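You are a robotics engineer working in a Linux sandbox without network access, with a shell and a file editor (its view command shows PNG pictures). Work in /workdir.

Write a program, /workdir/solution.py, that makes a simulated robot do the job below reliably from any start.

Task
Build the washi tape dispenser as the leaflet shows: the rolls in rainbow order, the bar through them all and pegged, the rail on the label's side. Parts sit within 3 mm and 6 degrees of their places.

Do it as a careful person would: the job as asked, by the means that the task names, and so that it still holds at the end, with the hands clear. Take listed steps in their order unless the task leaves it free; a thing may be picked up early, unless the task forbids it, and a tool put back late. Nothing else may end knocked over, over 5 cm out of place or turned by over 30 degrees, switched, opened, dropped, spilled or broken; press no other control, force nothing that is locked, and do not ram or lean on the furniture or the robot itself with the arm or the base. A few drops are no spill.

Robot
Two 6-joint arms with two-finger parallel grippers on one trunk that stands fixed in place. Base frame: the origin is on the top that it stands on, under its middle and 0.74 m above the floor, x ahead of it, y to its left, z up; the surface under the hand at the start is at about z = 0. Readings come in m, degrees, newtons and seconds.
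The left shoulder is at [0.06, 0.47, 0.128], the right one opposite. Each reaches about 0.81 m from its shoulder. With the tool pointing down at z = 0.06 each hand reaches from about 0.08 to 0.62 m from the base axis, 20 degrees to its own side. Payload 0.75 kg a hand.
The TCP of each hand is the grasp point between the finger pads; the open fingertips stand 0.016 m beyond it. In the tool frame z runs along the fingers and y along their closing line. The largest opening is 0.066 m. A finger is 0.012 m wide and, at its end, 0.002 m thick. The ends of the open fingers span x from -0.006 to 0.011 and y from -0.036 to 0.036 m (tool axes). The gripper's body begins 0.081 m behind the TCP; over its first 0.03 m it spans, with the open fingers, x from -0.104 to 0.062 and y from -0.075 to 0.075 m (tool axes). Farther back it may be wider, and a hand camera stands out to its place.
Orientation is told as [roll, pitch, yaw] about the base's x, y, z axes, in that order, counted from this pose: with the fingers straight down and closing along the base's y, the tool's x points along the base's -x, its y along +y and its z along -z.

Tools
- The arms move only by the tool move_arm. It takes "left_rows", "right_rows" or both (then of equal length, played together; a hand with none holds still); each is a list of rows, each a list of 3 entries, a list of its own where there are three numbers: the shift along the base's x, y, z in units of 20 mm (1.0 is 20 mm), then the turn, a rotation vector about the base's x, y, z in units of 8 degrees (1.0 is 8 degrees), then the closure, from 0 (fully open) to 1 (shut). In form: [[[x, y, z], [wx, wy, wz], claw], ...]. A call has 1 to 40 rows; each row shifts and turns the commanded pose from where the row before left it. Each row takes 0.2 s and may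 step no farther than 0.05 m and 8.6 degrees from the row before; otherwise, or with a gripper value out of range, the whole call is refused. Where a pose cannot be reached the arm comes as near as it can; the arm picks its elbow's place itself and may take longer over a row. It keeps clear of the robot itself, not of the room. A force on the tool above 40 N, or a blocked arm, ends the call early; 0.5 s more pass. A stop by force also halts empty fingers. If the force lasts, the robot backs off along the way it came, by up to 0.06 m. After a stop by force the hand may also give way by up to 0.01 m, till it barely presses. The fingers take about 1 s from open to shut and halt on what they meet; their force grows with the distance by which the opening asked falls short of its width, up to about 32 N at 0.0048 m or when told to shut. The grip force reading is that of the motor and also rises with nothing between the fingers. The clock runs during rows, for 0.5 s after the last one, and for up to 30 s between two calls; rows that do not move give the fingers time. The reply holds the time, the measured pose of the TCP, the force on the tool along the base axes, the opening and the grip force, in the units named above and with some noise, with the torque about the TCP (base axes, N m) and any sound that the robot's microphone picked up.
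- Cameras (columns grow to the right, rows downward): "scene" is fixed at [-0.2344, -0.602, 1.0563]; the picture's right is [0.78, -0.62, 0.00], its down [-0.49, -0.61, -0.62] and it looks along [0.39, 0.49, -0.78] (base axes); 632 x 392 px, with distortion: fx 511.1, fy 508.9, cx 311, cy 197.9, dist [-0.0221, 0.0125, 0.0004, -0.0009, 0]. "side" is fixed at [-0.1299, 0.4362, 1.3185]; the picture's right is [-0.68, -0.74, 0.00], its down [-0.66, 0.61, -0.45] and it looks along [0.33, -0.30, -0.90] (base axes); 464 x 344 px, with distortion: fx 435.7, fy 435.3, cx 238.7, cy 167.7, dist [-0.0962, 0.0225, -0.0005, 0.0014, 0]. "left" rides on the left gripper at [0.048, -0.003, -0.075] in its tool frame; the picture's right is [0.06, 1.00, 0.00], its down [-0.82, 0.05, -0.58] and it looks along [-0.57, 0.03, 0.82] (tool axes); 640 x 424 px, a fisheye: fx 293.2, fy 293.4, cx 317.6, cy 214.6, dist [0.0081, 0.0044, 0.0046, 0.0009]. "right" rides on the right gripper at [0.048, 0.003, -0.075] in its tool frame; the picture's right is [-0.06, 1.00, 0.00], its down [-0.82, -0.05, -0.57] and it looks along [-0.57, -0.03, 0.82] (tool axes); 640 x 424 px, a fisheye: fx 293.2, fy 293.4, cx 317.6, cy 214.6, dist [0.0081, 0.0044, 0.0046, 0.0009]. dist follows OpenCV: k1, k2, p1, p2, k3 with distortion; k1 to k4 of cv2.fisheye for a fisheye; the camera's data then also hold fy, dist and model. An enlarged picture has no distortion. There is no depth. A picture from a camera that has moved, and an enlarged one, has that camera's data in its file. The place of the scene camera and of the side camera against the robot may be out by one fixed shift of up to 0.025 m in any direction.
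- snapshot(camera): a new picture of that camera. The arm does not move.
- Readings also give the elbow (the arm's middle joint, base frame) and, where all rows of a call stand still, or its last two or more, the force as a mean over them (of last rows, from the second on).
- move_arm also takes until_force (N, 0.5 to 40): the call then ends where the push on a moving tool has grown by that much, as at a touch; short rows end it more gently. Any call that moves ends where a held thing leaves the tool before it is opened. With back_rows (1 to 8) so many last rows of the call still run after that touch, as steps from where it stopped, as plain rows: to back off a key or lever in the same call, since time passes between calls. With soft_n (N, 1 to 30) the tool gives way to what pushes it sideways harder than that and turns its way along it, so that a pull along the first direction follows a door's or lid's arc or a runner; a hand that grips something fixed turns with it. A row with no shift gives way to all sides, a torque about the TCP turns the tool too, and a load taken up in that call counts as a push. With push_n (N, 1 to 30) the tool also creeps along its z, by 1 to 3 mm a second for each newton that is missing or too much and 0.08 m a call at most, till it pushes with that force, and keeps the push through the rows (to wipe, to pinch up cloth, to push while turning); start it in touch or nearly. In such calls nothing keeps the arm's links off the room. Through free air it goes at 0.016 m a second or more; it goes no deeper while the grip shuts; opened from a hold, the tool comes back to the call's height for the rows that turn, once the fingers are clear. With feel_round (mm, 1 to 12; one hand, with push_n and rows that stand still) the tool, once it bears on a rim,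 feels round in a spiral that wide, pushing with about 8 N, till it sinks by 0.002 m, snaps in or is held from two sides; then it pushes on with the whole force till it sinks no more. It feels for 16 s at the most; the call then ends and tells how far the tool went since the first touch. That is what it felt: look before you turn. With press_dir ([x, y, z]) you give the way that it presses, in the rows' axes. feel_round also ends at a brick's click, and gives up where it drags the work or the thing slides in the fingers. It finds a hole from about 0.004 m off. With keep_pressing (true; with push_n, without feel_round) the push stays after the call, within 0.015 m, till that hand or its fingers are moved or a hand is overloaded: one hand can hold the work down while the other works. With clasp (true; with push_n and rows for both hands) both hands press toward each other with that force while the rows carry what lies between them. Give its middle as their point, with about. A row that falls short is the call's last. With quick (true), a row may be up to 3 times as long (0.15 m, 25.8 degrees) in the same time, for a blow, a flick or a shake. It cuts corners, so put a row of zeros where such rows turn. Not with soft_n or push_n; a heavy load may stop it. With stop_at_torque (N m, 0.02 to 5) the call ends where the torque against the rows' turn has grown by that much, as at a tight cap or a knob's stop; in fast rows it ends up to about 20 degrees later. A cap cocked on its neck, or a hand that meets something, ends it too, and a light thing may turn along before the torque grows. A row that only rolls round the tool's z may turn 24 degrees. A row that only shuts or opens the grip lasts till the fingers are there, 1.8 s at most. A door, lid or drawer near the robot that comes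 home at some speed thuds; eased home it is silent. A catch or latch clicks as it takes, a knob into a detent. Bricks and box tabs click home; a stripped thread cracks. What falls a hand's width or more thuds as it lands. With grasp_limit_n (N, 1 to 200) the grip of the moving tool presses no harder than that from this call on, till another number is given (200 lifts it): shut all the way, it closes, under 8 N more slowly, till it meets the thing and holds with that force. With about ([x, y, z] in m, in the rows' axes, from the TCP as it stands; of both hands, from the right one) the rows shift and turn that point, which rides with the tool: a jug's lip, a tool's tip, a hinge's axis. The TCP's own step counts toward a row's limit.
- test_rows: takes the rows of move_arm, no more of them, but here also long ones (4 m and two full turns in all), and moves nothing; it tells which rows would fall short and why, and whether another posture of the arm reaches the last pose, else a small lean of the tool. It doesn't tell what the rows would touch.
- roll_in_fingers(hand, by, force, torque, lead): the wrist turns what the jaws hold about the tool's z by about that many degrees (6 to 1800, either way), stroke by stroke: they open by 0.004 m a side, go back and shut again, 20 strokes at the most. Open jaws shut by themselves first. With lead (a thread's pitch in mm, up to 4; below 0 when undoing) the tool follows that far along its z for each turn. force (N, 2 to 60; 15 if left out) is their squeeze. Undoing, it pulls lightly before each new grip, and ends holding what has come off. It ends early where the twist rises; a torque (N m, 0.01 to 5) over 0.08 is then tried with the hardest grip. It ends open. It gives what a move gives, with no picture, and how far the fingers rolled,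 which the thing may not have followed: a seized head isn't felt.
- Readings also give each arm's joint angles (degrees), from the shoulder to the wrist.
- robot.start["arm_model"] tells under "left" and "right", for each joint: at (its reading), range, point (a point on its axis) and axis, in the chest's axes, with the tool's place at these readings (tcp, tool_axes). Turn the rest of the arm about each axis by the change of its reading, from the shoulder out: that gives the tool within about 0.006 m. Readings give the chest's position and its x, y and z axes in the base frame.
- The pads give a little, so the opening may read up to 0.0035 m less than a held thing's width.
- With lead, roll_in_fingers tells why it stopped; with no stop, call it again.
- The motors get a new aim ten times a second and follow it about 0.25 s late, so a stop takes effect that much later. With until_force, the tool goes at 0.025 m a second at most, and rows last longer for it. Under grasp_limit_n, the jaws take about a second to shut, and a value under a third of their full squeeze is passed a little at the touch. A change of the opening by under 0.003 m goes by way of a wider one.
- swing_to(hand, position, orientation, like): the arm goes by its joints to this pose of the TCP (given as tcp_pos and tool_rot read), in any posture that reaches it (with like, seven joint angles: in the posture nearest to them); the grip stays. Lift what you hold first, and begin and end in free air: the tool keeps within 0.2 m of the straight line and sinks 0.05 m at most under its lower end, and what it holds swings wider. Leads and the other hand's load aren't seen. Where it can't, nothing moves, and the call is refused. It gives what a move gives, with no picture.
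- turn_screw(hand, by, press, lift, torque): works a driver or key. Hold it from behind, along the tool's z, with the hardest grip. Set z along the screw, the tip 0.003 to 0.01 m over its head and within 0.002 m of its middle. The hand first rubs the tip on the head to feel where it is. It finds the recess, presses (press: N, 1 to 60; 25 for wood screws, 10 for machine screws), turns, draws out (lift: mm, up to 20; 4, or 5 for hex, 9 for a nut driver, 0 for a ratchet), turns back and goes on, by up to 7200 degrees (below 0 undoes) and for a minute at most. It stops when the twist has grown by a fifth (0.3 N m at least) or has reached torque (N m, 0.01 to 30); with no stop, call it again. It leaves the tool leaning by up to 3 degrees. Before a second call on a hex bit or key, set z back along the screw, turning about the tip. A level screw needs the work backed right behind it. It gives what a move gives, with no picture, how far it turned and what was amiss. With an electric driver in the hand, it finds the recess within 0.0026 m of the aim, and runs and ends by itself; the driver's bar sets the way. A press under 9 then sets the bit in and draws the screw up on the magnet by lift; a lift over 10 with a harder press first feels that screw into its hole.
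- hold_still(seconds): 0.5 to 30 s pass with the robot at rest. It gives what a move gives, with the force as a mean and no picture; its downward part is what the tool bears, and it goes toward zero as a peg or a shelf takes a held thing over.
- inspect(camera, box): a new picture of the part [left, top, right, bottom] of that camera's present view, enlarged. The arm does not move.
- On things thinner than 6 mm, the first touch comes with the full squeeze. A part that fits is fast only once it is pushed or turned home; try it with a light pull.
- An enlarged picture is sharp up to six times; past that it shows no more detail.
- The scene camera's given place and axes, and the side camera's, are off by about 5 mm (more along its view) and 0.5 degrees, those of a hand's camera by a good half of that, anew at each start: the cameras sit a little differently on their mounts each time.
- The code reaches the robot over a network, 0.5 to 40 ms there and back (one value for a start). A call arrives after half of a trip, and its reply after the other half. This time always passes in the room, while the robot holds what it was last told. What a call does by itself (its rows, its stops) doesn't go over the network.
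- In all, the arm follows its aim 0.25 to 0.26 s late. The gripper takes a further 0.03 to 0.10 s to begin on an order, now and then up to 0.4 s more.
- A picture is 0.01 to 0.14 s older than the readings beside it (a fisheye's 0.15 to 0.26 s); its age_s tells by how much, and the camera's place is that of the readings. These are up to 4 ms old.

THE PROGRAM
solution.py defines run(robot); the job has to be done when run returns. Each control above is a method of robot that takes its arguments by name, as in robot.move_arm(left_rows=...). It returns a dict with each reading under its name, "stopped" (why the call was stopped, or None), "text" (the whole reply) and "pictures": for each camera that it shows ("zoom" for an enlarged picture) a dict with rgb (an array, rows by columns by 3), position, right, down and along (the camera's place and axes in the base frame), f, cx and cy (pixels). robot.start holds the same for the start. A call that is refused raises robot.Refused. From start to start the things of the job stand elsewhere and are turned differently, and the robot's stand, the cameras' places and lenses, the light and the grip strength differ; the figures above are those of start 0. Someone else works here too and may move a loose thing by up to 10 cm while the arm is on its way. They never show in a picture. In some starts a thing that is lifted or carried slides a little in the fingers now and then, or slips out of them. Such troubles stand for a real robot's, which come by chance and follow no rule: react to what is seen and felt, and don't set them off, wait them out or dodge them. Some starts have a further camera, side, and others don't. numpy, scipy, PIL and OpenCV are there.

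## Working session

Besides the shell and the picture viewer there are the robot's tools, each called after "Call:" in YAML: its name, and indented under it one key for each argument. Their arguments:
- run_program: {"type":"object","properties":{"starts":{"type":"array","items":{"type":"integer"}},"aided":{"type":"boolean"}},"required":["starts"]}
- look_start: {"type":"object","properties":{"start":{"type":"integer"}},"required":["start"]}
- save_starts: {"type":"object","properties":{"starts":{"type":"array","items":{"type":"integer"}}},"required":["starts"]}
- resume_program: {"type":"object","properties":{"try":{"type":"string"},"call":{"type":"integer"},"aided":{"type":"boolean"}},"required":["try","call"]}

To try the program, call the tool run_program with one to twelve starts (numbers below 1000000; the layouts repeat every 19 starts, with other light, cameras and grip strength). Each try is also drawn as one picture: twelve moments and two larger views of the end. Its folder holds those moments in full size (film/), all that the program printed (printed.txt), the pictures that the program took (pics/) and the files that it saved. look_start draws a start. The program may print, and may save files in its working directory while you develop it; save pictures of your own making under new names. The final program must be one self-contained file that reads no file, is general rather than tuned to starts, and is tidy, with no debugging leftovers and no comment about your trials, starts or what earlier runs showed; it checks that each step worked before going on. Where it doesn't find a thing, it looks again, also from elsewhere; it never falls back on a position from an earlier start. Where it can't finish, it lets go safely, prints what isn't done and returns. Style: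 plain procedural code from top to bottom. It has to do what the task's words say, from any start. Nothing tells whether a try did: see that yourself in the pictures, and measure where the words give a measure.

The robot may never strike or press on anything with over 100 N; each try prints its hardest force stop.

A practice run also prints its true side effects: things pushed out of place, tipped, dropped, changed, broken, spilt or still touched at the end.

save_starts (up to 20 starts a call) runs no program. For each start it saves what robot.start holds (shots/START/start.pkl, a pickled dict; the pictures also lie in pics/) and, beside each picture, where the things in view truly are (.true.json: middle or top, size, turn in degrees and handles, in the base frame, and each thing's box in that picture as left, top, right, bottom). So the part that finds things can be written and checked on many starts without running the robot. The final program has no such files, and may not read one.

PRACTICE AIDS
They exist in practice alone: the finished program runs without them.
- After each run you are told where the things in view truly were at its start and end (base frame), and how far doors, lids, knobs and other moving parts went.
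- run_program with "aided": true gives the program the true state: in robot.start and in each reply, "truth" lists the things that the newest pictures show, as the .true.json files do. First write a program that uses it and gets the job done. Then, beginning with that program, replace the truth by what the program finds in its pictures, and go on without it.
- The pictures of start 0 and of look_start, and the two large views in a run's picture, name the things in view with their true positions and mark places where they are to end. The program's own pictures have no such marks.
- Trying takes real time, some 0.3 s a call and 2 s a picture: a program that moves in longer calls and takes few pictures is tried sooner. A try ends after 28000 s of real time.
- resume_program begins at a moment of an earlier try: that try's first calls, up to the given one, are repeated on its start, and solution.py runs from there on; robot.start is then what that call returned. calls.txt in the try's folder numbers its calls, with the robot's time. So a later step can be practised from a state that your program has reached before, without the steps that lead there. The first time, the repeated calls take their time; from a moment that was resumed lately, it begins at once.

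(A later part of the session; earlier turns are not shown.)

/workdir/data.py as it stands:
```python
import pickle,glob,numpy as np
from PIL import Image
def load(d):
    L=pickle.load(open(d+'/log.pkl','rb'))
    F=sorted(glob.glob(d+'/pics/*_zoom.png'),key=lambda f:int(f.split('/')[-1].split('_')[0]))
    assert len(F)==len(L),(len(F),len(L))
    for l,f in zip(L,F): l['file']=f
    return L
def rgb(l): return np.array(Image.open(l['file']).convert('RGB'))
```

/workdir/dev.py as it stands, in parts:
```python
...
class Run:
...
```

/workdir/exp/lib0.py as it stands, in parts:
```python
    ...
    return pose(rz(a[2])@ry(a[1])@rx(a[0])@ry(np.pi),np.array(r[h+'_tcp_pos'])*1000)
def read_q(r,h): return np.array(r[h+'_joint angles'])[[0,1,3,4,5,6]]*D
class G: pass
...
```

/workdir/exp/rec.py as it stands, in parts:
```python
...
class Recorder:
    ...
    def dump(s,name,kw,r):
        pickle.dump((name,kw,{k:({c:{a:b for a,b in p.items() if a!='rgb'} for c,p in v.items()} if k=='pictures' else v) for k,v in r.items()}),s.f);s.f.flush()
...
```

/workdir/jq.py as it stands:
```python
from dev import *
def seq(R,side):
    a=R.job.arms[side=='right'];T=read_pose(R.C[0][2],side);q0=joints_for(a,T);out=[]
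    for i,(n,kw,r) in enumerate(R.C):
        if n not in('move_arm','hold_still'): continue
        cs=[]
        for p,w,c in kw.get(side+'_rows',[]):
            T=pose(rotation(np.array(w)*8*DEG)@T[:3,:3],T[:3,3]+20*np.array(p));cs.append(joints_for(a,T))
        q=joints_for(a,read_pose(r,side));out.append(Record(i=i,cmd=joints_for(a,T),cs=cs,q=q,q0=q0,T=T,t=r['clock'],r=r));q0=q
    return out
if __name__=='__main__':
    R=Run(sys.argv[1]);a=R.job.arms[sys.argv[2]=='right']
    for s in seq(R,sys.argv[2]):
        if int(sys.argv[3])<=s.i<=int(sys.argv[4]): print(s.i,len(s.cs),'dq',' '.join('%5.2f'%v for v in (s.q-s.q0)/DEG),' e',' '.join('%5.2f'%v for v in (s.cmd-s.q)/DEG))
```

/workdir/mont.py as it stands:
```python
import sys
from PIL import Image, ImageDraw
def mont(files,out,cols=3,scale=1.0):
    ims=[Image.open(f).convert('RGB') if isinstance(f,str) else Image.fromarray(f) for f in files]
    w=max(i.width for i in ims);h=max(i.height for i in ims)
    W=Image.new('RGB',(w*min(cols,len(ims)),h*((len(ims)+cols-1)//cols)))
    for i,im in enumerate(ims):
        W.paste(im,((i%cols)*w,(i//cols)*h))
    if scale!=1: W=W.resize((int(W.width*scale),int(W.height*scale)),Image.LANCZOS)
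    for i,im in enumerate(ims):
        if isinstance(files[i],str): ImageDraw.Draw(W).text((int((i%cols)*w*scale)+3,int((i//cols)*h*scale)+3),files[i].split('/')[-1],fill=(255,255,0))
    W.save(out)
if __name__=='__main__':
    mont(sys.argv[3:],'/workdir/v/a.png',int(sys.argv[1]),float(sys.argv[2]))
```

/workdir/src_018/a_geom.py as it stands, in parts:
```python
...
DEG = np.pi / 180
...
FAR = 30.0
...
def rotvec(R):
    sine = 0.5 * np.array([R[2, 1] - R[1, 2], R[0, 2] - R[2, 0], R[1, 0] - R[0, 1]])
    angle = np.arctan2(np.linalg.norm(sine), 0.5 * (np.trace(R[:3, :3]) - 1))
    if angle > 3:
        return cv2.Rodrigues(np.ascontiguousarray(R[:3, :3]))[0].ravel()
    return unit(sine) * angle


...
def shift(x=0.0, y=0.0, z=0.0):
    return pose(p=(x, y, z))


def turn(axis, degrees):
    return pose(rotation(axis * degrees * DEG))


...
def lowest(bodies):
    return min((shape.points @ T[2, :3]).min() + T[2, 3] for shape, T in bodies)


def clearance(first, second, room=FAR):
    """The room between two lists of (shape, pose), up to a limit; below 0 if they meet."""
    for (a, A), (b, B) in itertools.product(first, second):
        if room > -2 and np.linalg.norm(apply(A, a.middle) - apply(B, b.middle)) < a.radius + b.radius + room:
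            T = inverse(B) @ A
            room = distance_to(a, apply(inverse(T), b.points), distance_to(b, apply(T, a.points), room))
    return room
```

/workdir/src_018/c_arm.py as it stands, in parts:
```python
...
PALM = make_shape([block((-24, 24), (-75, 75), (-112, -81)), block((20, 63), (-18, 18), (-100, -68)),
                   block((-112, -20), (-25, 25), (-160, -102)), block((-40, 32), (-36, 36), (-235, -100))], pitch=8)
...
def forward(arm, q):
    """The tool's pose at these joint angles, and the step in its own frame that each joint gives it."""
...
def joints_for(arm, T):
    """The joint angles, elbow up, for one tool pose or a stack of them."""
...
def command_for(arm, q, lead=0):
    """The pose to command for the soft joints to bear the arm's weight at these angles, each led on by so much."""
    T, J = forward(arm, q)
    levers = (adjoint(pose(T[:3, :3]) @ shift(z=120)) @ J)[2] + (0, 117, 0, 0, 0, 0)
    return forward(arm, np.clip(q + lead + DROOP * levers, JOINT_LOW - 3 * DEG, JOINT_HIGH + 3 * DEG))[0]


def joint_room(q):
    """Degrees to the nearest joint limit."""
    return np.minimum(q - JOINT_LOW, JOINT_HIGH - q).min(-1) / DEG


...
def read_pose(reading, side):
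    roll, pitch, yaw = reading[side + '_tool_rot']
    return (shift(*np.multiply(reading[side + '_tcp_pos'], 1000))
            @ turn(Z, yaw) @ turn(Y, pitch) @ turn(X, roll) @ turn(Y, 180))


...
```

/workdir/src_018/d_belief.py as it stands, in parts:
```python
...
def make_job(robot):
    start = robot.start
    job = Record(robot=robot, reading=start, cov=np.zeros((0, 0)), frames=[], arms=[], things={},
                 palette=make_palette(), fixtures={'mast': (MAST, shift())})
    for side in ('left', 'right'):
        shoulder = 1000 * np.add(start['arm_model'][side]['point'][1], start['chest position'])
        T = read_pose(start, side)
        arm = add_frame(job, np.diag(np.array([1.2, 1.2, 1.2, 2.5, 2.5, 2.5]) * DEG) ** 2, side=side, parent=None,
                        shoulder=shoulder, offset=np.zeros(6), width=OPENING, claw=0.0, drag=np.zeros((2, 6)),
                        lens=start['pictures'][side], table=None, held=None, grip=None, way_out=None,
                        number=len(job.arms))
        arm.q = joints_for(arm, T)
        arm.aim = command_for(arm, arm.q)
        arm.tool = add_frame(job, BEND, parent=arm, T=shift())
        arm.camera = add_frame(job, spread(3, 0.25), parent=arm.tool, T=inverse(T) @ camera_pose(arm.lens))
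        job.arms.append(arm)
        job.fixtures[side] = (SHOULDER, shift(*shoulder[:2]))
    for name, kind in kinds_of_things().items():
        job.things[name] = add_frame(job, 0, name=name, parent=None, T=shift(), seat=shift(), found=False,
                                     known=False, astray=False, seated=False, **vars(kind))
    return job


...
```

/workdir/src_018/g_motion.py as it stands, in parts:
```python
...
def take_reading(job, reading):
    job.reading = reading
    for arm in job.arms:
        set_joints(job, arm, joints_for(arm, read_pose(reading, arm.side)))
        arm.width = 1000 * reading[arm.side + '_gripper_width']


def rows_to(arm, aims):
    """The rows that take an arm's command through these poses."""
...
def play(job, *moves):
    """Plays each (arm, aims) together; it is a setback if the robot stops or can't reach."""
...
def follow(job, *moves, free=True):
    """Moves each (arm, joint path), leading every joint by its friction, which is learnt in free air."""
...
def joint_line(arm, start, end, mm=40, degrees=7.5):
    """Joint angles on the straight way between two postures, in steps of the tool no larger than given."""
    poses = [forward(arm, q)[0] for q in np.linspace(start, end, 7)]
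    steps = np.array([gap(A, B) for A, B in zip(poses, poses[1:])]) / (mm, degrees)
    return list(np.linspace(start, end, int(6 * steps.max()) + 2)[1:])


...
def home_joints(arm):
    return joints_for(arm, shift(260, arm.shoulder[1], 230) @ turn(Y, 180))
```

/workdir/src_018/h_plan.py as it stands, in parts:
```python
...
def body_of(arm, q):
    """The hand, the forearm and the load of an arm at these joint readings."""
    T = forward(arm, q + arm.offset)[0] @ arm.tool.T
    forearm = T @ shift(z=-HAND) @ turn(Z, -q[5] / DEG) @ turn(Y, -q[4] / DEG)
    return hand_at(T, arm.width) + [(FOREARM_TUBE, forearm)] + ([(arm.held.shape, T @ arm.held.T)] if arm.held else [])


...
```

```bash
cd /workdir && cat > t1.py <<'EOF'
from dev import *
from jq import seq
np.set_printoptions(precision=1,suppress=True,linewidth=200)
for run,side,ns in (('018_start42','left',[193,195]),('018_start43','left',[448,458]),('018_start44','right',[568,574])):
    R=Run(run);S={s.i:s for s in seq(R,side)}
    for n in ns:
        c=R.C[n]
        print(run,n,c[2]['stopped']);print('  ',c[2]['text'][:700].replace('\n',' | '))
        print('  rows',len(c[1][side+'_rows']),'cmd',S[n].cmd/DEG,'q',S[n].q/DEG,'q0',S[n].q0/DEG,c[2][side+'_joint angles'],S[n].T[:3,3],c[2][side+'_tcp_pos'])
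    print(R.C[0][2]['arm_model'][side]['joints'] if 'joints' in R.C[0][2]['arm_model'][side] else R.C[0][2]['arm_model'][side])
EOF
./py t1.py
```

```text
018_start42 193 None
   clock: 288.3 | left_tcp_pos: [0.1458, 0.2738, 0.1528] | left_tool_rot: [-6.5, -2.8, -162.9] | left_contact_force: [4.4, -7.8, 3.0] | left_torque: [-0.02, 0.1, 0.03] | left_gripper_width: 0.0659 | left_finger_force: 0.1 | left_joint angles: [64.7, -20.9, 0.0, 126.1, 1.8, 81.7, -98.8] | left_elbow: [0.0381, 0.5171, 0.429] | right_tcp_pos: [0.2576, -0.4704, 0.2304] | right_tool_rot: [0.0, 0.2, -0.5] | right_contact_force: [3.3, -0.1, 0.1] | right_torque: [-0.07, -0.15, 0.03] | right_gripper_width: 0.0657 | right_finger_force: 0.1 | right_joint angles: [-0.1, -30.6, 0.0, 118.0, 0.0, 92.9, 0.3] | right_elbow: [-0.041, -0.4699, 0.417] | left joints allow a turn about the tool's z of: [70.0, -270.0] | chest position: [-0.0, -0.0001, 
  rows 36 cmd [-65.2 -10.4 117.2  -1.4  78.2  98.7] q [-64.7  -9.7 114.9  -1.8  81.7  98.8] q0 [ -51.4   51.8   39.8  -37.8   55.5 -119.8] [64.7, -20.9, 0.0, 126.1, 1.8, 81.7, -98.8] [145.7 273.3 143.3] [0.1458, 0.2738, 0.1528]
018_start42 195 None
   clock: 300.4 | left_tcp_pos: [0.1444, 0.2775, 0.1482] | left_tool_rot: [-8.7, -3.4, -163.2] | left_contact_force: [0.8, -0.8, 4.9] | left_torque: [0.2, 0.18, 0.0] | left_gripper_width: 0.0659 | left_finger_force: 0.1 | left_joint angles: [64.5, -19.8, 0.0, 126.3, 2.0, 82.6, -99.4] | left_elbow: [0.04, 0.511, 0.4302] | right_tcp_pos: [0.2568, -0.4705, 0.2305] | right_tool_rot: [0.0, 0.3, -0.5] | right_contact_force: [1.6, 0.7, -0.4] | right_torque: [-0.04, -0.12, 0.02] | right_gripper_width: 0.0657 | right_finger_force: 0.0 | right_joint angles: [-0.2, -30.6, 0.0, 118.0, 0.0, 92.9, 0.3] | right_elbow: [-0.0419, -0.47, 0.4161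] | left joints allow a turn about the tool's z of: [70.0, -270.0] | chest position: [-0.0, -0.0001, 0.12
  rows 23 cmd [-65.2  -8.8 117.3  -1.5  79.2  98.8] q [-64.4  -8.6 115.1  -2.   82.6  99.5] q0 [  2.4 -18.8 102.7  -4.8  94.6   4. ] [64.5, -19.8, 0.0, 126.3, 2.0, 82.6, -99.4] [144.1 276.1 137.7] [0.1444, 0.2775, 0.1482]
{'at': [64.54, 49.21, 0.0, 14.2, 0.04, 117.63, 64.24], 'range': [[-175.0, 175.0], [-104.0, 70.0], [0.0, 0.0], [2.0, 178.0], [-175.0, 175.0], [-105.0, 126.0], [-175.0, 175.0]], 'point': [[0.06, 0.47, -0.048], [0.06, 0.47, 0.0], [0.06, 0.47, 0.0], [0.1744, 0.2298, 0.1509], [0.2512, 0.0683, 0.2405], [0.2897, -0.0124, 0.2852], [0.2888, -0.0107, 0.1805]], 'axis': [[0.0, 0.0, -1.0], [0.9029, 0.4298, 0.0], [0.0, 0.0, 0.0], [0.9029, 0.4298, 0.0], [-0.3844, 0.8074, -0.4476], [0.903, 0.4296, -0.0006], [0.0084, -0.0161, 0.9998]], 'slides': [False, False, False, False, False, False, False], 'tcp': [0.2881, -0.0092, 0.0855], 'tool_axes': [[-1.0, 0.0047, 0.0076], [0.0048, 0.9999, 0.016], [-0.0076, 0.0161, -0.9998]]}
018_start43 448 None
   clock: 615.9 | left_tcp_pos: [0.189, 0.3742, 0.0506] | left_tool_rot: [-0.2, 14.1, -91.6] | left_contact_force: [0.0, -0.9, 4.5] | left_torque: [0.18, 0.17, 0.04] | left_gripper_width: 0.0549 | left_finger_force: 0.0 | left_joint angles: [48.3, -19.0, 0.0, 147.6, -10.7, 62.4, -37.4] | left_elbow: [0.032, 0.5011, 0.431] | left hand out of reach, approached as far as the arm can: row 3 (row 3: the arm would meet the robot's body; short by 0.009 m and 0.0 degrees) | right_tcp_pos: [0.2624, -0.4694, 0.2316] | right_tool_rot: [-0.5, -0.6, -1.4] | right_contact_force: [1.5, -0.5, -3.6] | right_torque: [0.06, -0.15, 0.02] | right_gripper_width: 0.066 | right_finger_force: 0.0 | right_joint angles: [0.6, -30.1, 0.0, 117.5, -0.5, 9
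  rows 4 cmd [-49.1   0.7 138.4  14.6  54.8  32. ] q [-48.4  -7.8 136.3  10.7  62.4  37.3] q0 [-49.  -11.8 133.2   9.6  68.8  38.1] [48.3, -19.0, 0.0, 147.6, -10.7, 62.4, -37.4] [193.2 379.1  16.6] [0.189, 0.3742, 0.0506]
018_start43 458 None
   clock: 630.9 | left_tcp_pos: [0.1875, 0.373, 0.0512] | left_tool_rot: [-0.2, 13.8, -92.2] | left_contact_force: [0.7, -0.7, 4.4] | left_torque: [0.14, 0.19, 0.11] | left_gripper_width: 0.0549 | left_finger_force: 0.0 | left_joint angles: [48.9, -19.4, 0.0, 147.6, -10.5, 62.5, -37.6] | left_elbow: [0.0321, 0.503, 0.4309] | left hand out of reach, approached as far as the arm can: row 3 (row 3: the arm would meet the robot's body; short by 0.011 m and 0.0 degrees) | right_tcp_pos: [0.2623, -0.4693, 0.2331] | right_tool_rot: [-0.5, -0.8, -1.4] | right_contact_force: [0.6, -0.3, -0.8] | right_torque: [0.05, -0.07, 0.02] | right_gripper_width: 0.066 | right_finger_force: 0.0 | right_joint angles: [0.7, -30.3, 0.0, 117.3, -0.5, 
  rows 4 cmd [-48.1   2.2 140.2  15.   50.7  32.7] q [-48.9  -8.2 136.4  10.5  62.4  37.6] q0 [-49.6 -10.7 133.2   9.9  67.8  37.2] [48.9, -19.4, 0.0, 147.6, -10.5, 62.5, -37.6] [192.6 382.3   4.7] [0.1875, 0.373, 0.0512]
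{'at': [24.62, -3.71, 0.0, 84.56, 0.01, 100.04, 24.5], 'range': [[-175.0, 175.0], [-104.0, 70.0], [0.0, 0.0], [2.0, 178.0], [-175.0, 175.0], [-105.0, 126.0], [-175.0, 175.0]], 'point': [[0.06, 0.47, -0.048], [0.06, 0.47, 0.0], [0.06, 0.47, 0.0], [0.0964, 0.4533, 0.3033], [0.2759, 0.3711, 0.3351], [0.3656, 0.3299, 0.351], [0.3641, 0.3306, 0.2463]], 'axis': [[0.0, 0.0, -1.0], [0.4167, 0.9091, 0.0], [0.0, 0.0, 0.0], [0.4167, 0.9091, 0.0], [-0.8975, 0.4114, -0.1591], [0.4167, 0.909, -0.0001], [0.0141, -0.0063, 0.9999]], 'slides': [False, False, False, False, False, False, False], 'tcp': [0.3629, 0.3312, 0.1513], 'tool_axes': [[-0.9999, 0.0013, 0.0133], [0.0014, 1.0, 0.0063], [-0.0133, 0.0063, -0.9999]]}
018_start44 568 None
   clock: 803.4 | left_tcp_pos: [0.2592, 0.471, 0.2318] | left_tool_rot: [0.2, -0.3, 0.2] | left_contact_force: [-0.2, -0.7, -2.8] | left_torque: [-0.09, -0.19, -0.02] | left_gripper_width: 0.0658 | left_finger_force: 0.0 | left_joint angles: [-0.2, -30.5, 0.0, 117.7, -0.2, 92.7, 0.0] | left_elbow: [-0.0409, 0.47, 0.417] | right_tcp_pos: [0.1975, -0.3973, 0.0648] | right_tool_rot: [-2.2, 4.0, 66.6] | right_contact_force: [0.2, 1.4, 5.6] | right_torque: [-0.06, 0.25, -0.07] | right_gripper_width: 0.0255 | right_finger_force: 0.1 | right_joint angles: [33.1, -29.2, 0.0, 150.3, -4.7, 61.1, -31.3] | right_elbow: [-0.0188, -0.5209, 0.4191] | right hand out of reach, approached as far as the arm can: row 4 (row 4: the arm would meet 
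  rows 6 cmd [ 34.  -13.  142.8  -6.6  52.1 -29.2] q [ 33.1 -18.  139.1  -4.6  61.1 -31.3] q0 [ 33.1 -22.1 134.7  -4.5  69.4 -32. ] [33.1, -29.2, 0.0, 150.3, -4.7, 61.1, -31.3] [ 199.3 -397.8   35.3] [0.1975, -0.3973, 0.0648]
018_start44 574 None
   clock: 813.0 | left_tcp_pos: [0.2595, 0.4712, 0.2329] | left_tool_rot: [0.2, -0.4, 0.2] | left_contact_force: [0.5, 0.5, -2.1] | left_torque: [-0.07, -0.12, 0.02] | left_gripper_width: 0.0658 | left_finger_force: 0.2 | left_joint angles: [-0.2, -30.6, 0.0, 117.5, -0.2, 92.7, 0.0] | left_elbow: [-0.0409, 0.47, 0.417] | right_tcp_pos: [0.1964, -0.4005, 0.0774] | right_tool_rot: [-2.4, 3.4, 67.7] | right_contact_force: [1.1, 0.3, 4.4] | right_torque: [-0.05, 0.23, -0.08] | right_gripper_width: 0.0255 | right_finger_force: 0.1 | right_joint angles: [32.2, -32.3, 0.0, 149.4, -4.4, 64.4, -33.7] | right_elbow: [-0.033, -0.528, 0.413] | right hand out of reach, approached as far as the arm can: row 3 (row 3: the arm would meet the r
  rows 6 cmd [ 34.   -9.2 145.1  -7.   45.4 -29.8] q [ 32.1 -21.  138.2  -4.4  64.3 -33.7] q0 [ 31.8 -23.5 135.1  -4.2  69.6 -33.5] [32.2, -32.3, 0.0, 149.4, -4.4, 64.4, -33.7] [ 198.9 -397.2   15.5] [0.1964, -0.4005, 0.0774]
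{'at': [53.81, 26.27, 0.0, 55.51, -0.01, 99.24, 53.5], 'range': [[-175.0, 175.0], [-104.0, 70.0], [0.0, 0.0], [2.0, 178.0], [-175.0, 175.0], [-105.0, 126.0], [-175.0, 175.0]], 'point': [[0.06, -0.47, -0.048], [0.06, -0.47, 0.0], [0.06, -0.47, 0.0], [0.1699, -0.3198, 0.2427], [0.2868, -0.16, 0.2713], [0.3452, -0.0801, 0.2856], [0.3441, -0.0816, 0.1809]], 'axis': [[0.0, 0.0, 1.0], [-0.8071, 0.5905, 0.0], [0.0, 0.0, 0.0], [-0.8071, 0.5905, 0.0], [0.5844, 0.7988, 0.143], [-0.8071, 0.5905, -0.0001], [-0.0105, -0.0145, -0.9998]], 'slides': [False, False, False, False, False, False, False], 'tcp': [0.3432, -0.083, 0.0859], 'tool_axes': [[-0.9999, -0.0045, 0.0097], [-0.0047, 0.9999, -0.0144], [-0.0097, -0.0145, -0.9998]]}
```

```bash
cd /workdir && python3 ed.py make_job take_hold; cat src/k_job.py; cat > t1.py <<'EOF'
from dev import *
from jq import seq
np.set_printoptions(precision=1,suppress=True,linewidth=200)
R=Run('018_start42');side='left'
print(R.C[193][2]['text'][600:])
a=R.job.arms[0];print(a.aim[:3,3],read_pose(R.C[0][2],side)[:3,3],R.C[0][2]['left_tool_rot'])
for s in seq(R,side):
    if s.cs and s.i<200: print(s.i,len(s.cs),(s.q)/DEG,read_pose(s.r,side)[:3,3]-s.T[:3,3], rotvec(read_pose(s.r,side)[:3,:3]@s.T[:3,:3].T)/DEG)
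EOF
./py t1.py
```

```text
def make_job(robot):
    start = robot.start
    job = Record(robot=robot, reading=start, cov=np.zeros((0, 0)), frames=[], arms=[], things={},
                 palette=make_palette(), fixtures={'mast': (MAST, shift())})
    for side in ('left', 'right'):
        shoulder = 1000 * np.add(start['arm_model'][side]['point'][1], start['chest position'])
        T = read_pose(start, side)
        arm = add_frame(job, np.diag(np.array([1.2, 1.2, 1.2, 2.5, 2.5, 2.5]) * DEG) ** 2, side=side, parent=None,
                        shoulder=shoulder, offset=np.zeros(6), width=OPENING, claw=0.0, drag=np.zeros((2, 6)),
                        lens=start['pictures'][side], table=None, held=None, grip=None, way_out=None,
                        number=len(job.arms))
        arm.q = joints_for(arm, T)
        arm.aim = command_for(arm, arm.q)
        arm.tool = add_frame(job, BEND, parent=arm, T=shift())
        arm.camera = add_frame(job, spread(3, 0.25), parent=arm.tool, T=inverse(T) @ camera_pose(arm.lens))
        job.arms.append(arm)
        job.fixtures[side] = (SHOULDER, shift(*shoulder[:2]))
    for name, kind in kinds_of_things().items():
        job.things[name] = add_frame(job, 0, name=name, parent=None, T=shift(), seat=shift(), found=False,
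                                     known=False, astray=False, seated=False, **vars(kind))
    return job

def take_hold(job, arm, thing, grip):
    """Closes a hand on a thing that lies somewhere or that the other hand offers."""
    def goal(back=0.0):
        return world(thing) @ grip.T @ shift(z=-back)

    points = apply(inverse(grip.T @ PADS), thing.shape.points)
    near, offered = 14 - points[np.abs(points[:, 0]) < 15, 2].min(), other_arm(job, arm).held
    arm.claw = 0.0
    travel(job, arm, joints_to(arm, goal(STANDOFF)))
    for back in (near, 1.5):
        if not sight(job, arm, thing, neighbours=back == near and not offered):
            if offered:
                thing.known = False
                raise Setback(f'the {arm.side} hand does not see the {thing.name}')
            lose(job, thing)
        if not offered and clearance(fingers_at(goal(), opening_for(grip)), obstacles(job, thing)) < -1.8:
            raise Setback(f'there is no room for that grip on the {thing.name}')
        arm.way_out, arm.claw = goal(STANDOFF), 1 - opening_for(grip) / OPENING
        if back < near:
            settle(job, arm, goal(near), goal(near)[:3, 3], 3, 2.5)
        slide(job, arm, goal(back))
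    settle(job, arm, goal(), apply(goal(), PADS[:3, 3]), 0.8 if grip.width < 14 else 1.2, 1.5)
    set_fingers(job, arm, 0)
    arm.grip = grip
    if not holds(arm):
        thing.known, thing.astray = False, thing.is_part
        raise Setback(f'the {arm.side} hand missed the {thing.name}')
    in_fingers(job, arm, thing, grip)



# ---------------------------------------------------------------- the job

def steps_of(job):
    """The leaflet's steps. A part comes along one of its ways; start, gates and end are mm short of its seat:
    where it sets out, where its nose meets an opening and where it is let go. It is watched from one of the
    sides and lined up within mm and degrees. It feels for an opening by grope mm aside and by circles of sway
    (mm, mm, degrees). In its seat it has play (mm and degrees, about its own axes)."""
    flanks = [0.7 * Z + s * Y for s in BOTH]

    def step(name, seat, play, mm, degrees, ways=(Z,), marks=(), sides=flanks, **fields):
        job.things[name].seat, job.things[name].play = seat, spread(*map(np.array, play))
        return Record(part=job.things[name], base=job.things['base'], mm=np.array(mm), degrees=np.array(degrees),
                      ways=ways, way=ways[0], marks=[(job.things[thing], point) for thing, point in marks],
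                      sides=sides, eyes=[], **fields)

    ends = (('first', -1), ('second', 1))
    cheeks = [step(end + ' cheek', shift(CHEEK_X * s, 0, 36.6), ((0.7, 0.5, 0.25), (0.5, 1.2, 0.6)),
                   (0.35, 0.35, 2), (1.5, 1.5, 0.7), nose=29, start=45, gates=[15], end=-3, grope=0.6, sway=(3, 3, 1.2))
              for end, s in ends]
    rolls = [step(colour + ' roll', shift(POCKET_PITCH * (k - 2.5), 0, 33) @ turn(Y, 90), ((0.35, 1.3, 0.6), 1.5),
                  (0.5, 0.5, 3), 1.2, nose=21, start=60, gates=[17], end=0, grope=0.8, sway=(3, 2, 0))
             for k, colour in enumerate(RAINBOW)]
    bar = step('bar', shift(z=37), ((1.5, 0.6, 0.3), (0.7, 0.2, 0.4)),
               0.6, 0.45, nose=91, start=180, gates=[161, 100, 29], end=0, grope=2.5, sway=(3, 3, 0),
               ways=(X, -X), sides=[0.2 * Z + s * Y for s in BOTH])
    pegs = [step(end + ' peg', shift(HOLE_X * s, 0, 40.9), ((1.5, 0.8, 0.4), 1.5),
                 (0.5, 0.5, 2), 3, nose=14, start=45, gates=[14], end=3.5, grope=1.2, sway=(3, 3, 0),
                 marks=[('bar', (HOLE_X * s, 0, 3.9))], sides=[*flanks, 0.7 * Z + s * X]) for end, s in ends]
    rail = step('rail', shift(0, -22.6, 62.7), ((0.8, 0.6, 0.3), (2, 0.2, 0.4)),
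                (0.4, 0.4, 1.5), (1, 1, 0.3), nose=10, start=35, gates=[11], end=-3, grope=0.6, sway=(5.5, 2, 1.5),
                marks=[(end + ' cheek', (0, -22.6, 26.1)) for end, _ in ends], sides=[1.5 * Z + s * X for s in BOTH])
    return [*cheeks, *rolls, bar, *pegs, rail]


def suits(job, steps, T):
    """Whether every step could be done at ease with the base at the pose T."""
    stages, base = [], job.things['base']
    for step in steps:
        stages.append((step, saved_belief(job)))
        put_frame(job, step.part, base, seat_of(step))
        step.part.found = True
    easy = True
    for step, stage in stages[::-1]:
        restore_belief(job, stage)
        base.T = T
        easy = easy and placing_costs(job, step, step.part.grips).min() < 5
    restore_belief(job, stages[0][1])
    return easy


def base_shift(job, steps):
    """The least slide of the base to where it suits: the arm, the grip and the poses on the way, or None."""
    base = job.things['base']
    others = obstacles(job, base)
    room = min(12, clearance([(BASE, base.T)], others) - 1)
    slides = np.array(list(itertools.product(range(-120, 121, 20), range(-120, 121, 20), range(-78, 79, 13))))
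    for x, y, yaw in slides[np.argsort(np.linalg.norm(slides / (45, 45, 28), axis=1))[1:700]]:
        poses = [shift(k * x, k * y) @ base.T @ turn(Z, k * yaw) for k in np.linspace(0, 1, 6)]
        if all(clearance([(BASE, T)], others) > room for T in poses) and all(suits(job, steps, T) for T in poses[-2:]):
            for a, n in cheapest(hold_costs(job, base, base.grips, poses, Z).max(1), 1):
                return job.arms[a], base.grips[n], poses
    return None


def make_room(job, steps):
    """Slides the base a little if it stands where the hands could not do every step."""
    base = job.things['base']
    for _ in range(3):
        get_to_know(job, base)
        plan = None if suits(job, steps, base.T) else base_shift(job, steps)
        if plan is None:
            return
        arm, grip, poses = plan
        go_home(job, other_arm(job, arm))
        take_hold(job, arm, base, grip)
        tools, arm.held = [T @ inverse(poses[0]) @ world(arm.tool) for T in poses[1:]], None
        put_frame(job, base, None, poses[-1])
        loosen(job, base, level_doubt(base, (7, 7, 0.1), (0.1, 0.1, 6)))
        follow(job, (arm, [joints_to(arm, T) for T in tools]), free=False)
        follow(job, (arm, [arm.q]), free=False)
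        let_go(job, arm)
        base.found = sight(job, arm, base)


def look_over(job, steps):
    """Sees from both sides whether the parts of these steps are still in their seats."""
    base, views = job.things['base'], []
    get_to_know(job, base)
    for s in BOTH:
        points = apply(world(base), block((-85, 0, 85), (-25, 0, 25), [75]))
        views += go_and_see(job, points, [Z + 0.7 * s * world(base)[:3, 1]], 200, 120, views)
    follow_base(job, views, base)
    for step in steps:
        fits = tracks(job, views, step.part)
        if fits and not any(map(is_good, fits)):
            step.part.seated = step.part.known = False


def clear_hands(job):
    for arm in job.arms:
        if arm.held:
            put_down(job, arm)
    recover(job)


def persist(job, work, *details):
    """Tries a piece of work several times over; says whether it got done."""
    for attempt in range(7):
        try:
            if attempt:
                recover(job)
            if attempt < 6:
                work(job, *details)
                return True
        except (Setback, job.robot.Refused) as setback:
            print(setback)
    return False


def run(robot):
    job = make_job(robot)
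    steps = steps_of(job)
    loose, locking = steps[:8], steps[9:]
    works = [(get_bearings,), (make_room, steps), *((mount, step) for step in loose), (look_over, loose),
             *((mount, step) for step in steps), (look_over, steps), *((mount, step) for step in locking)]
    for work in works:
        if not persist(job, *work):
            break
    persist(job, clear_hands)
    undone = [step.part.name for step in steps if not step.part.seated]
    print('Not in place: ' + ', '.join(undone) if undone else 'The dispenser is built.')
417]
left joints allow a turn about the tool's z of: [70.0, -270.0]
chest position: [-0.0, -0.0001, 0.1281]
chest axes: [[1.0, 0.0, 0.0], [0.0, 1.0, 0.0], [0.0, 0.0, 1.0]]
[283.3   0.3 196. ] [287.9  -9.3 213.5] [0.9, 0.4, -0.2]
1 11 [-53.6  19.8  55.6  17.   84.3 -47.9] [ 2.6 -2.6 -2.5] [ 0.3  0.7 -0.2]
4 5 [-50.5  24.4  49.6   0.6  97.9 -46.9] [-2.7  0.1  5. ] [-0.3  0.2 -0.5]
7 4 [-58.6  15.   65.   -4.7  98.1 -56.4] [ 1.8 -1.6  1.7] [-0.   0.3  0.1]
10 4 [-65.5  10.4  73.4 -14.6  99.  -64.8] [ 1.2 -0.6  3.5] [ 0.1 -0.5  0.2]
13 10 [-12.  -10.8  96.6 -10.6 117.2 -13.5] [ 3.4 -0.4  8.4] [-0.9 -0.2  0.6]
16 4 [-12.  -12.8  94.1  -5.8 104.4 -10.6] [1.1 2.1 6.3] [-1.   0.9  0.5]
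19 4 [-11.3  -3.9  84.7  -3.4  93.8  -7.9] [-2.6  1.9  5.9] [-0.8  0.7  0.2]
22 4 [-12.4 -10.2  89.4  -0.3  75.5  -6.2] [0.2 0.6 5.7] [-1.2  1.  -0.5]
25 6 [  3.  -18.5 102.4  -4.8  94.8   2.6] [4.4 2.7 8.2] [-1.3  0.  -0.1]
31 22 [-64.5  47.   54.8 -25.7  42.7  33.6] [-3.6  4.8 -1.2] [ 1.   1.6 -1.1]
34 7 [-60.   28.4  67.9  -6.6  73.8   4. ] [ 0.  -0.2 -1.5] [ 0.3  1.6 -0.3]
37 7 [-79.2  36.1  60.7  26.4  82.7 -36.2] [-1.4  4.4  4. ] [ 0.1  0.9 -1. ]
40 20 [  2.  -19.  102.8  -4.7  95.3   1.4] [2.9 0.5 7.4] [-0.9  0.   0.1]
58 26 [ -41.8   37.5   87.2  -93.8   41.9 -102.9] [-2.8  4.   0.5] [2.1 0.1 0.2]
82 23 [-73.1  31.9  66.8  22.3  37.4 -84.1] [  0.9   0.8 -16.7] [1.6 0.8 0. ]
103 6 [-60.9  33.3  71.2  -8.1  55.4 -59.2] [0.7 2.2 8. ] [-1.1 -0.6  0.2]
106 12 [ -47.6   47.4   45.1  -29.6   89.6 -110.2] [-1.3  3.3  3.4] [ 0.9 -1.1  0.1]
109 7 [-43.3  21.  100.3 -64.1  41.9 -81. ] [-0.1 -0.4  0.1] [1.6 0.4 0.5]
112 19 [  4.4 -18.7 103.2  -5.8  96.6   3.4] [-0.6  0.4  4.8] [-1.3  0.9  0.2]
127 2 [  3.3 -18.9 102.8  -4.7  96.4   3.5] [0.2 1.2 7.5] [-1.2  0.5  0.2]
129 19 [ -60.2   27.5   99.7 -114.6   33.    34.8] [-3.3  4.3  2.6] [-0.1  0.4  0.7]
156 20 [  2.8 -19.2 103.1  -4.9  94.8   2.5] [ 0.4 -0.2  7.5] [-1.4  0.  -0.2]
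170 20 [ -51.6   51.5   40.1  -37.5   55.7 -119.9] [-1.8  2.  -1.9] [ 2.  -0.3  0.4]
193 36 [-64.7  -9.7 114.9  -1.8  81.7  98.8] [0.1 0.5 9.5] [1.4 1.2 0.5]
194 23 [  2.4 -18.8 102.7  -4.8  94.6   4. ] [-1.7  0.4  3.7] [-1.3  1.  -0.4]
195 23 [-64.4  -8.6 115.1  -2.   82.6  99.5] [ 0.3  1.4 10.5] [1.1 1.2 0.2]
196 24 [  2.4 -18.9 102.9  -4.6  94.3   2.6] [-1.   1.2  2.9] [-1.1  1.  -0.4]
197 24 [-64.3  -8.6 115.2  -1.9  82.5  99.3] [ 1.   1.4 10. ] [1.1 1.1 0.5]
198 24 [  2.2 -19.  102.9  -4.8  94.3   2. ] [-1.3 -0.1  2.8] [-1.3  1.1 -0.6]
199 24 [-64.4  -8.7 115.4  -1.7  82.4  99.4] [1.3 2.3 9.7] [1.1 0.9 0.2]
```

```bash
cd /workdir && cat build.sh && cat > exp/probe.py <<'EOF'


import pickle
def angles_of(T):
    R=T[:3,:3]@turn(Y,180)[:3,:3].T
    return [float(np.degrees(v)) for v in (np.arctan2(R[2,1],R[2,2]),-np.arcsin(R[2,0]),np.arctan2(R[1,0],R[0,0]))]
def run(robot):
    job=make_job(robot);out=open('log.txt','w');np.set_printoptions(precision=1,suppress=True,linewidth=200)
    def say(*a): print(*a,file=out,flush=True)
    arm=job.arms[0]
    for a in job.arms:
        try:
            T=read_pose(job.reading,a.side)
            r=robot.swing_to(hand=a.side,position=list(job.reading[a.side+'_tcp_pos']),orientation=list(job.reading[a.side+'_tool_rot']),like=list(job.reading[a.side+'_joint angles']))
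            say('first swing',T[:3,3],read_pose(r,a.side)[:3,3],r['text']);take_reading(job,r);a.aim=T
        except robot.Refused as e: say('refused',e)
    for a in job.arms: follow(job,(a,joint_line(a,a.q,home_joints(a))),free=False)
    def series(tag):
        for p in ((300,400,200),(350,250,150),(260,470,230),(420,400,200),(260,470,230)):
            play(job,(arm,[shift(*p)@turn(Y,180)]*2))
            say(tag,p,read_pose(job.reading,'left')[:3,3]-p,job.reading['left_tool_rot'])
    series('start')
    for k in range(2):
        r=robot.move_arm(left_rows=[[[.5,0,.2],[0,0,0],0]]*6,until_force=0.5);take_reading(job,r);say(r['stopped'])
        arm.aim=read_pose(r,'left') if r['stopped'] else shift(60,0,24)@arm.aim
        series('stop')
        T=command_for(arm,arm.q)@(turn(X,10)@turn(Z,20)@turn(Y,5) if k else shift())
        r=robot.swing_to(hand='left',position=(T[:3,3]/1000).tolist(),orientation=angles_of(T),like=list(job.reading['left_joint angles']))
        say('swing',T[:3,3],angles_of(T),r['clock']-job.reading['clock'],r['text']);take_reading(job,r);arm.aim=T
        series('swing')
    rng=np.random.default_rng(int(1e4*robot.start['left_tcp_pos'][0]));data=[]
    while len(data)<350:
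        a=job.arms[len(data)%2];mast=len(data)%7==0
        b=rng.uniform(-np.pi,np.pi);rad=rng.uniform(60,230)
        p=np.r_[(0 if mast else a.shoulder[:2])+rad*np.array([np.cos(b),np.sin(b)]),rng.uniform(10,160) if rng.random()<.4 else rng.uniform(10,40)]
        if p[0]<20: continue
        T=shift(*p)@turn(Z,rng.uniform(0,360))@turn(Y,180-rng.uniform(0,65))@turn(Z,rng.uniform(0,360))
        q=joints_for(a,T);q1=joints_for(a,shift(z=90)@T)
        if joint_room(q)<2 or joint_room(q1)<2 or lowest([(PALM,T)])<5: continue
        c=clearance(body_of(a,q),list(job.fixtures.values()))
        if c<-15 or (c>=FAR and rng.random()<.8): continue
        path=joint_line(a,a.q,q1,45,8)+joint_line(a,q1,q,15,8);keep=a.aim
        poses=[forward(a,x)[0] for x in path];rows=rows_to(a,poses);a.aim=keep
        if len(rows)>40 or len(rows)!=len(poses): continue
        try: text=robot.test_rows(**{a.side+'_rows':rows})['text']
        except robot.Refused as e: text='REFUSED '+str(e)
        data.append((a.number,path,text))
    pickle.dump((data,[a.shoulder for a in job.arms]),open('probe.pkl','wb'))
EOF
./build.sh exp/probe.py; grep -n "^FAR\|^def clearance" -A8 src/a_geom.py | head -40
```

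```text
#!/bin/sh
# build.sh [extra files]: concatenates the sources
cd /workdir; cat src/*.py "$@" > solution.py
12:FAR = 30.0
13-
14-
15-# ---------------------------------------------------------------- poses
16-
17-def unit(v):
18-    return v / (np.linalg.norm(v, axis=-1, keepdims=True) + 1e-12)
19-
20-
--
167:def clearance(first, second, room=FAR):
168-    """The room between two lists of (shape, pose), up to a limit; below 0 if they meet."""
169-    for (a, A), (b, B) in itertools.product(first, second):
170-        if room > -2 and np.linalg.norm(apply(A, a.middle) - apply(B, b.middle)) < a.radius + b.radius + room:
171-            T = inverse(B) @ A
172-            room = distance_to(a, apply(inverse(T), b.points), distance_to(b, apply(T, a.points), room))
173-    return room
```

Call:
run_program:
  starts: [42,43]
  aided: true

```text
start 42: the program ran to its end; ended at 57 s after 383 calls; force stops 0; side effects: none; picture: runs/019_start42/film.png
truly, at the start (base frame, m): dispenser base middle [0.313, -0.224, 0.015], turned -164.0 degrees; dotted tape roll middle [0.178, 0.132, 0.029], turned -166.0 degrees; dotted tape roll middle [0.142, 0.277, 0.029], turned -166.0 degrees; dotted tape roll middle [0.203, 0.035, 0.029], turned -166.0 degrees; dotted tape roll middle [0.166, 0.18, 0.029], turned -166.0 degrees; dotted tape roll middle [0.19, 0.083, 0.029], turned -166.0 degrees; dotted tape roll middle [0.154, 0.229, 0.029], turned -166.0 degrees; end cheek middle [0.291, 0.043, 0.035], turned -86.0 degrees; lock peg middle [0.133, 0.013, 0.006], turned -31.0 degrees; end cheek middle [0.295, -0.011, 0.035], turned -86.0 degrees; lock peg middle [0.152, -0.105, 0.006], turned 71.0 degrees; spindle bar middle [0.213, -0.453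, 0.018], turned -58.0 degrees; notched rail middle [0.258, -0.426, 0.016], turned -58.0 degrees; parts holder middle [0.296, -0.031, 0.011], turned -86.0 degrees; roll holder middle [0.171, 0.156, 0.007], turned -76.0 degrees; bar rest middle [0.235, -0.439, 0.007], turned -58.0 degrees
truly, at the end (base frame, m): dispenser base middle [0.313, -0.224, 0.015], turned -164.0 degrees; dotted tape roll middle [0.178, 0.132, 0.029], turned -166.0 degrees; dotted tape roll middle [0.142, 0.277, 0.029], turned -166.0 degrees; dotted tape roll middle [0.203, 0.035, 0.029], turned -166.0 degrees; dotted tape roll middle [0.166, 0.18, 0.029], turned -166.0 degrees; dotted tape roll middle [0.19, 0.083, 0.029], turned -166.0 degrees; dotted tape roll middle [0.154, 0.229, 0.029], turned -166.0 degrees; end cheek middle [0.291, 0.043, 0.035], turned -86.0 degrees; lock peg middle [0.133, 0.013, 0.006], turned -31.0 degrees; end cheek middle [0.295, -0.011, 0.035], turned -86.0 degrees; lock peg middle [0.152, -0.105, 0.006], turned 71.0 degrees; spindle bar middle [0.213, -0.453, 0.018], turned -58.0 degrees; notched rail middle [0.258, -0.426, 0.016], turned -58.0 degrees; bar rest middle [0.235, -0.439, 0.007], turned -58.0 degrees; roll holder middle [0.171, 0.156, 0.007], turned -76.0 degrees

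start 43: the program ran to its end; ended at 53 s after 383 calls; force stops 0; side effects: none; picture: runs/019_start43/film.png
truly, at the start (base frame, m): dispenser base middle [0.226, 0.023, 0.015], turned -160.0 degrees; dotted tape roll middle [0.189, 0.238, 0.029], turned -179.0 degrees; dotted tape roll middle [0.185, 0.388, 0.029], turned -179.0 degrees; dotted tape roll middle [0.191, 0.138, 0.029], turned -179.0 degrees; dotted tape roll middle [0.188, 0.288, 0.029], turned -179.0 degrees; dotted tape roll middle [0.19, 0.188, 0.029], turned -179.0 degrees; dotted tape roll middle [0.186, 0.338, 0.029], turned -179.0 degrees; end cheek middle [0.391, 0.241, 0.035], turned -81.0 degrees; lock peg middle [0.344, -0.065, 0.006], turned -73.0 degrees; end cheek middle [0.4, 0.187, 0.035], turned -81.0 degrees; lock peg middle [0.288, 0.423, 0.006], turned 41.0 degrees; spindle bar middle [0.106, -0.198, 0.018], turned -116.0 degrees; notched rail middle [0.153, -0.221, 0.016], turned -116.0 degrees; parts holder middle [0.403, 0.167, 0.011], turned -81.0 degrees; leaflet middle [0.593, 0.095, 0.133], turned -96.0 degrees; roll holder middle [0.187, 0.263, 0.007], turned -89.0 degrees
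truly, at the end (base frame, m): dispenser base middle [0.226, 0.023, 0.015], turned -160.0 degrees; dotted tape roll middle [0.189, 0.238, 0.029], turned -179.0 degrees; dotted tape roll middle [0.185, 0.388, 0.029], turned -179.0 degrees; dotted tape roll middle [0.191, 0.138, 0.029], turned -179.0 degrees; dotted tape roll middle [0.188, 0.288, 0.029], turned -179.0 degrees; dotted tape roll middle [0.19, 0.188, 0.029], turned -179.0 degrees; dotted tape roll middle [0.186, 0.338, 0.029], turned -179.0 degrees; end cheek middle [0.391, 0.241, 0.035], turned -81.0 degrees; lock peg middle [0.344, -0.065, 0.006], turned -73.0 degrees; end cheek middle [0.4, 0.187, 0.035], turned -81.0 degrees; lock peg middle [0.288, 0.423, 0.006], turned 41.0 degrees; spindle bar middle [0.106, -0.198, 0.018], turned -116.0 degrees; notched rail middle [0.153, -0.221, 0.016], turned -116.0 degrees; roll holder middle [0.187, 0.263, 0.007], turned -89.0 degrees; bar rest middle [0.129, -0.209, 0.007], turned -116.0 degrees; parts holder middle [0.403, 0.167, 0.011], turned -81.0 degrees
```

```bash
cd /workdir && for s in 42 43; do grep -v "^right_\|^chest\|^left_\(contact\|torque\|gripper\|finger\|elbow\|joint\)" runs/019_start$s/log.txt | cut -c1-260; done; cat > t2.py <<'EOF'
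from dev import *
import collections,re
cnt=collections.Counter();ex={}
for s in (42,43):
    data,sh=pickle.load(open(f'runs/019_start{s}/probe.pkl','rb'));print(sh)
    for a,path,text in data:
        k=re.sub(r'[\d.]+','N',text);k=re.sub(r'(N, )+','N, ',k)[:150];cnt[k]+=1;ex[k]=text
for k,v in cnt.most_common(8): print(v,ex[k][:500])
EOF
./py t2.py
```

```text
first swing [287.9  -9.3 213.5] [288.9 -10.2 199.5] clock: 1.6
left_tcp_pos: [0.2889, -0.0102, 0.1995]
left_tool_rot: [2.3, 1.0, -0.2]
first swing [ 385.1 -448.4  265.8] [ 385.2 -448.5  264.7] clock: 2.3
left_tcp_pos: [0.2889, -0.0102, 0.1996]
left_tool_rot: [2.3, 1.0, -0.2]
start (300, 400, 200) [-5.6 -0.4 -3. ] [0.4, 1.2, -0.1]
start (350, 250, 150) [-4.9  4.3 -5.3] [0.8, 1.1, -0.1]
start (260, 470, 230) [ 3.5  0.1 -3.9] [0.1, 0.6, -0.1]
start (420, 400, 200) [-2.6  1.7 -8. ] [0.3, 1.3, -0.2]
start (260, 470, 230) [ 0.9 -1.5 -1.4] [0.1, 0.6, 0.0]
stopped in row 1 (left hand): the force on the tool changed by as much as was asked; the commanded pose now lies on the row's line, as far along as the tool got
stop (300, 400, 200) [-4.   4.3 -2.1] [0.2, 0.4, 0.1]
stop (350, 250, 150) [-5.2  5.5 -4.3] [0.6, 0.4, 0.1]
stop (260, 470, 230) [ 1.9  2.  -2.4] [0.0, 0.1, 0.2]
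stop (420, 400, 200) [-2.8  2.1 -2.5] [0.0, 0.5, 0.0]
stop (260, 470, 230) [1.7 1.9 2.9] [0.0, -0.3, 0.2]
swing [262.5 471.9 235.9] [0.004253940145692836, -0.9613057970182621, 0.1999522293086089] 0.7999999999999972 clock: 24.9
left_tcp_pos: [0.2615, 0.4723, 0.2329]
left_tool_rot: [0.0, -0.2, 0.2]
swing (300, 400, 200) [-4.1  1.9 -4.7] [0.2, 0.9, -0.1]
swing (350, 250, 150) [-5.2  3.7 -6.5] [0.7, 0.9, -0.2]
swing (260, 470, 230) [ 1.2  0.  -2.6] [0.1, 0.4, -0.1]
swing (420, 400, 200) [-1.1  3.5 -6.7] [0.3, 1.2, -0.1]
swing (260, 470, 230) [ 0.7  1.9 -3.6] [0.1, 0.4, 0.0]
stopped in row 1 (left hand): the force on the tool changed by as much as was asked; the commanded pose now lies on the row's line, as far along as the tool got
stop (300, 400, 200) [-1.1  1.1 -0.8] [0.2, 0.6, -0.2]
stop (350, 250, 150) [-4.4  1.5  0.6] [0.5, 0.5, -0.2]
stop (260, 470, 230) [ 3.1 -1.4  3.3] [0.2, -0.1, 0.0]
stop (420, 400, 200) [-0.2  0.4 -3.4] [0.3, 0.6, -0.1]
stop (260, 470, 230) [ 4.8 -1.4  2.5] [0.2, -0.1, 0.1]
swing [265.6 468.6 235.6] [-8.942444612412615, 0.8742084580597432, -20.425428524094055] 1.0 clock: 42.1
left_tcp_pos: [0.2627, 0.4683, 0.2311]
left_tool_rot: [-9.1, 1.7, -20.3]
swing (300, 400, 200) [-2.4 -0.6  0.5] [-0.3, 0.4, -0.1]
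swing (350, 250, 150) [-4.   3.2 -7.5] [0.6, 1.1, -0.1]
swing (260, 470, 230) [ 1.2 -0.3 -3.6] [-0.1, 0.6, -0.1]
swing (420, 400, 200) [-5.4  0.5 -8. ] [0.1, 1.3, -0.2]
swing (260, 470, 230) [ 2.6 -0.7 -0.3] [-0.1, 0.5, -0.1]
first swing [363.  331.2 279.2] [362.9 331.2 278.6] clock: 1.5
left_tcp_pos: [0.3629, 0.3312, 0.2786]
left_tool_rot: [0.5, 1.0, -0.1]
first swing [349.4 -53.  213. ] [349.5 -52.8 209.7] clock: 2.3
left_tcp_pos: [0.3629, 0.3312, 0.2784]
left_tool_rot: [0.5, 1.0, -0.1]
start (300, 400, 200) [-4.9  2.1 -6.3] [0.3, 1.1, 0.3]
start (350, 250, 150) [-2.7  2.  -7.3] [0.7, 1.1, 0.2]
start (260, 470, 230) [ 1.7  1.5 -1.9] [0.2, 0.6, 0.3]
start (420, 400, 200) [-4.9  1.1 -8.6] [0.3, 1.2, 0.2]
start (260, 470, 230) [ 5.8 -2.2 -4.7] [0.2, 0.6, 0.1]
stopped in row 1 (left hand): the force on the tool changed by as much as was asked; the commanded pose now lies on the row's line, as far along as the tool got
stop (300, 400, 200) [-7.5 -0.3 -0.2] [0.2, 0.4, -0.2]
stop (350, 250, 150) [-7.4  6.4  0.3] [0.4, 0.0, -0.3]
stop (260, 470, 230) [-2.9 -1.6  4.9] [-0.2, -0.1, -0.3]
stop (420, 400, 200) [-11.    5.7  -0.2] [-0.2, 0.3, -0.3]
stop (260, 470, 230) [-5.   1.1  3.1] [-0.2, -0.4, -0.3]
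swing [255.9 471.1 236. ] [-0.19252496196756347, -1.040854110934914, -0.3002101105393498] 0.6999999999999993 clock: 24.3
left_tcp_pos: [0.2549, 0.4716, 0.233]
left_tool_rot: [-0.2, -0.3, -0.3]
swing (300, 400, 200) [-3.1 -1.8 -5.1] [0.4, 1.2, 0.1]
swing (350, 250, 150) [-4.8 -0.8 -5. ] [0.8, 1.1, 0.1]
swing (260, 470, 230) [-0.7 -3.8 -0.7] [0.2, 0.8, 0.1]
swing (420, 400, 200) [-2.5  1.1 -4.9] [0.4, 1.3, 0.1]
swing (260, 470, 230) [-0.7 -1.5 -3.3] [0.2, 0.6, 0.1]
stopped in row 1 (left hand): the force on the tool changed by as much as was asked; the commanded pose now lies on the row's line, as far along as the tool got
stop (300, 400, 200) [-0.9  2.  -0.1] [0.1, 0.2, -0.1]
stop (350, 250, 150) [-2.8  5.4  1.2] [0.3, 0.2, -0.2]
stop (260, 470, 230) [1.3 1.1 4.2] [-0.2, -0.1, -0.2]
stop (420, 400, 200) [ 0.8  6.  -0.7] [-0.2, 0.5, -0.2]
stop (260, 470, 230) [4.8 4.4 0.5] [-0.2, -0.3, -0.1]
swing [265.7 474.4 233.6] [-9.22633295160622, 0.5544837553699511, -20.635108433288995] 1.1000000000000014 clock: 41.5
left_tcp_pos: [0.2631, 0.4744, 0.2294]
left_tool_rot: [-9.6, 1.3, -20.4]
swing (300, 400, 200) [-3.1  2.7 -2.1] [0.1, 0.4, -0.2]
swing (350, 250, 150) [-6.1  1.3 -4. ] [0.7, 1.0, -0.2]
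swing (260, 470, 230) [ 0.4  2.1 -5.5] [0.2, 0.7, -0.2]
swing (420, 400, 200) [-4.2  0.9 -8.4] [0.3, 1.2, -0.2]
swing (260, 470, 230) [-1.8 -3.3 -2. ] [0.2, 0.6, -0.2]
[array([ 60. , 469.9, 128.1]), array([  60. , -470.1,  128.1])]
[array([ 60., 470., 128.]), array([  60., -470.,  128.])]
329 every row is in reach
165 left hand would fall short: row 7, 8, 9, 10, 11, 12 (row 7: the arm would meet the robot's body; short by 0.003 m and 0.0 degrees; no clear posture reaches the last pose from here)
149 right hand would fall short: row 8, 9, 10, 11, 12, 13, 14 (row 8: the arm would meet the robot's body; short by 0.006 m and 0.0 degrees; no clear posture reaches the last pose from here)
36 right hand would fall short: row 12 (row 12: the arm would meet the robot's body; short by 0.005 m and 0.0 degrees; no clear posture reaches the last pose from here; it does with the tool turned by [-13.0, 7.0, 3.0] degrees about the base axes)
20 left hand would fall short: row 13 (row 13: the arm would meet the robot's body; short by 0.012 m and 0.0 degrees; no clear posture reaches the last pose from here; it does with the tool turned by [22.0, 20.0, 0.0] degrees about the base axes)
1 right hand would fall short: row 22 (row 22: the arm would meet the robot's body; short by 0.005 m and 0.0 degrees; another posture of the arm reaches the last pose)
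```

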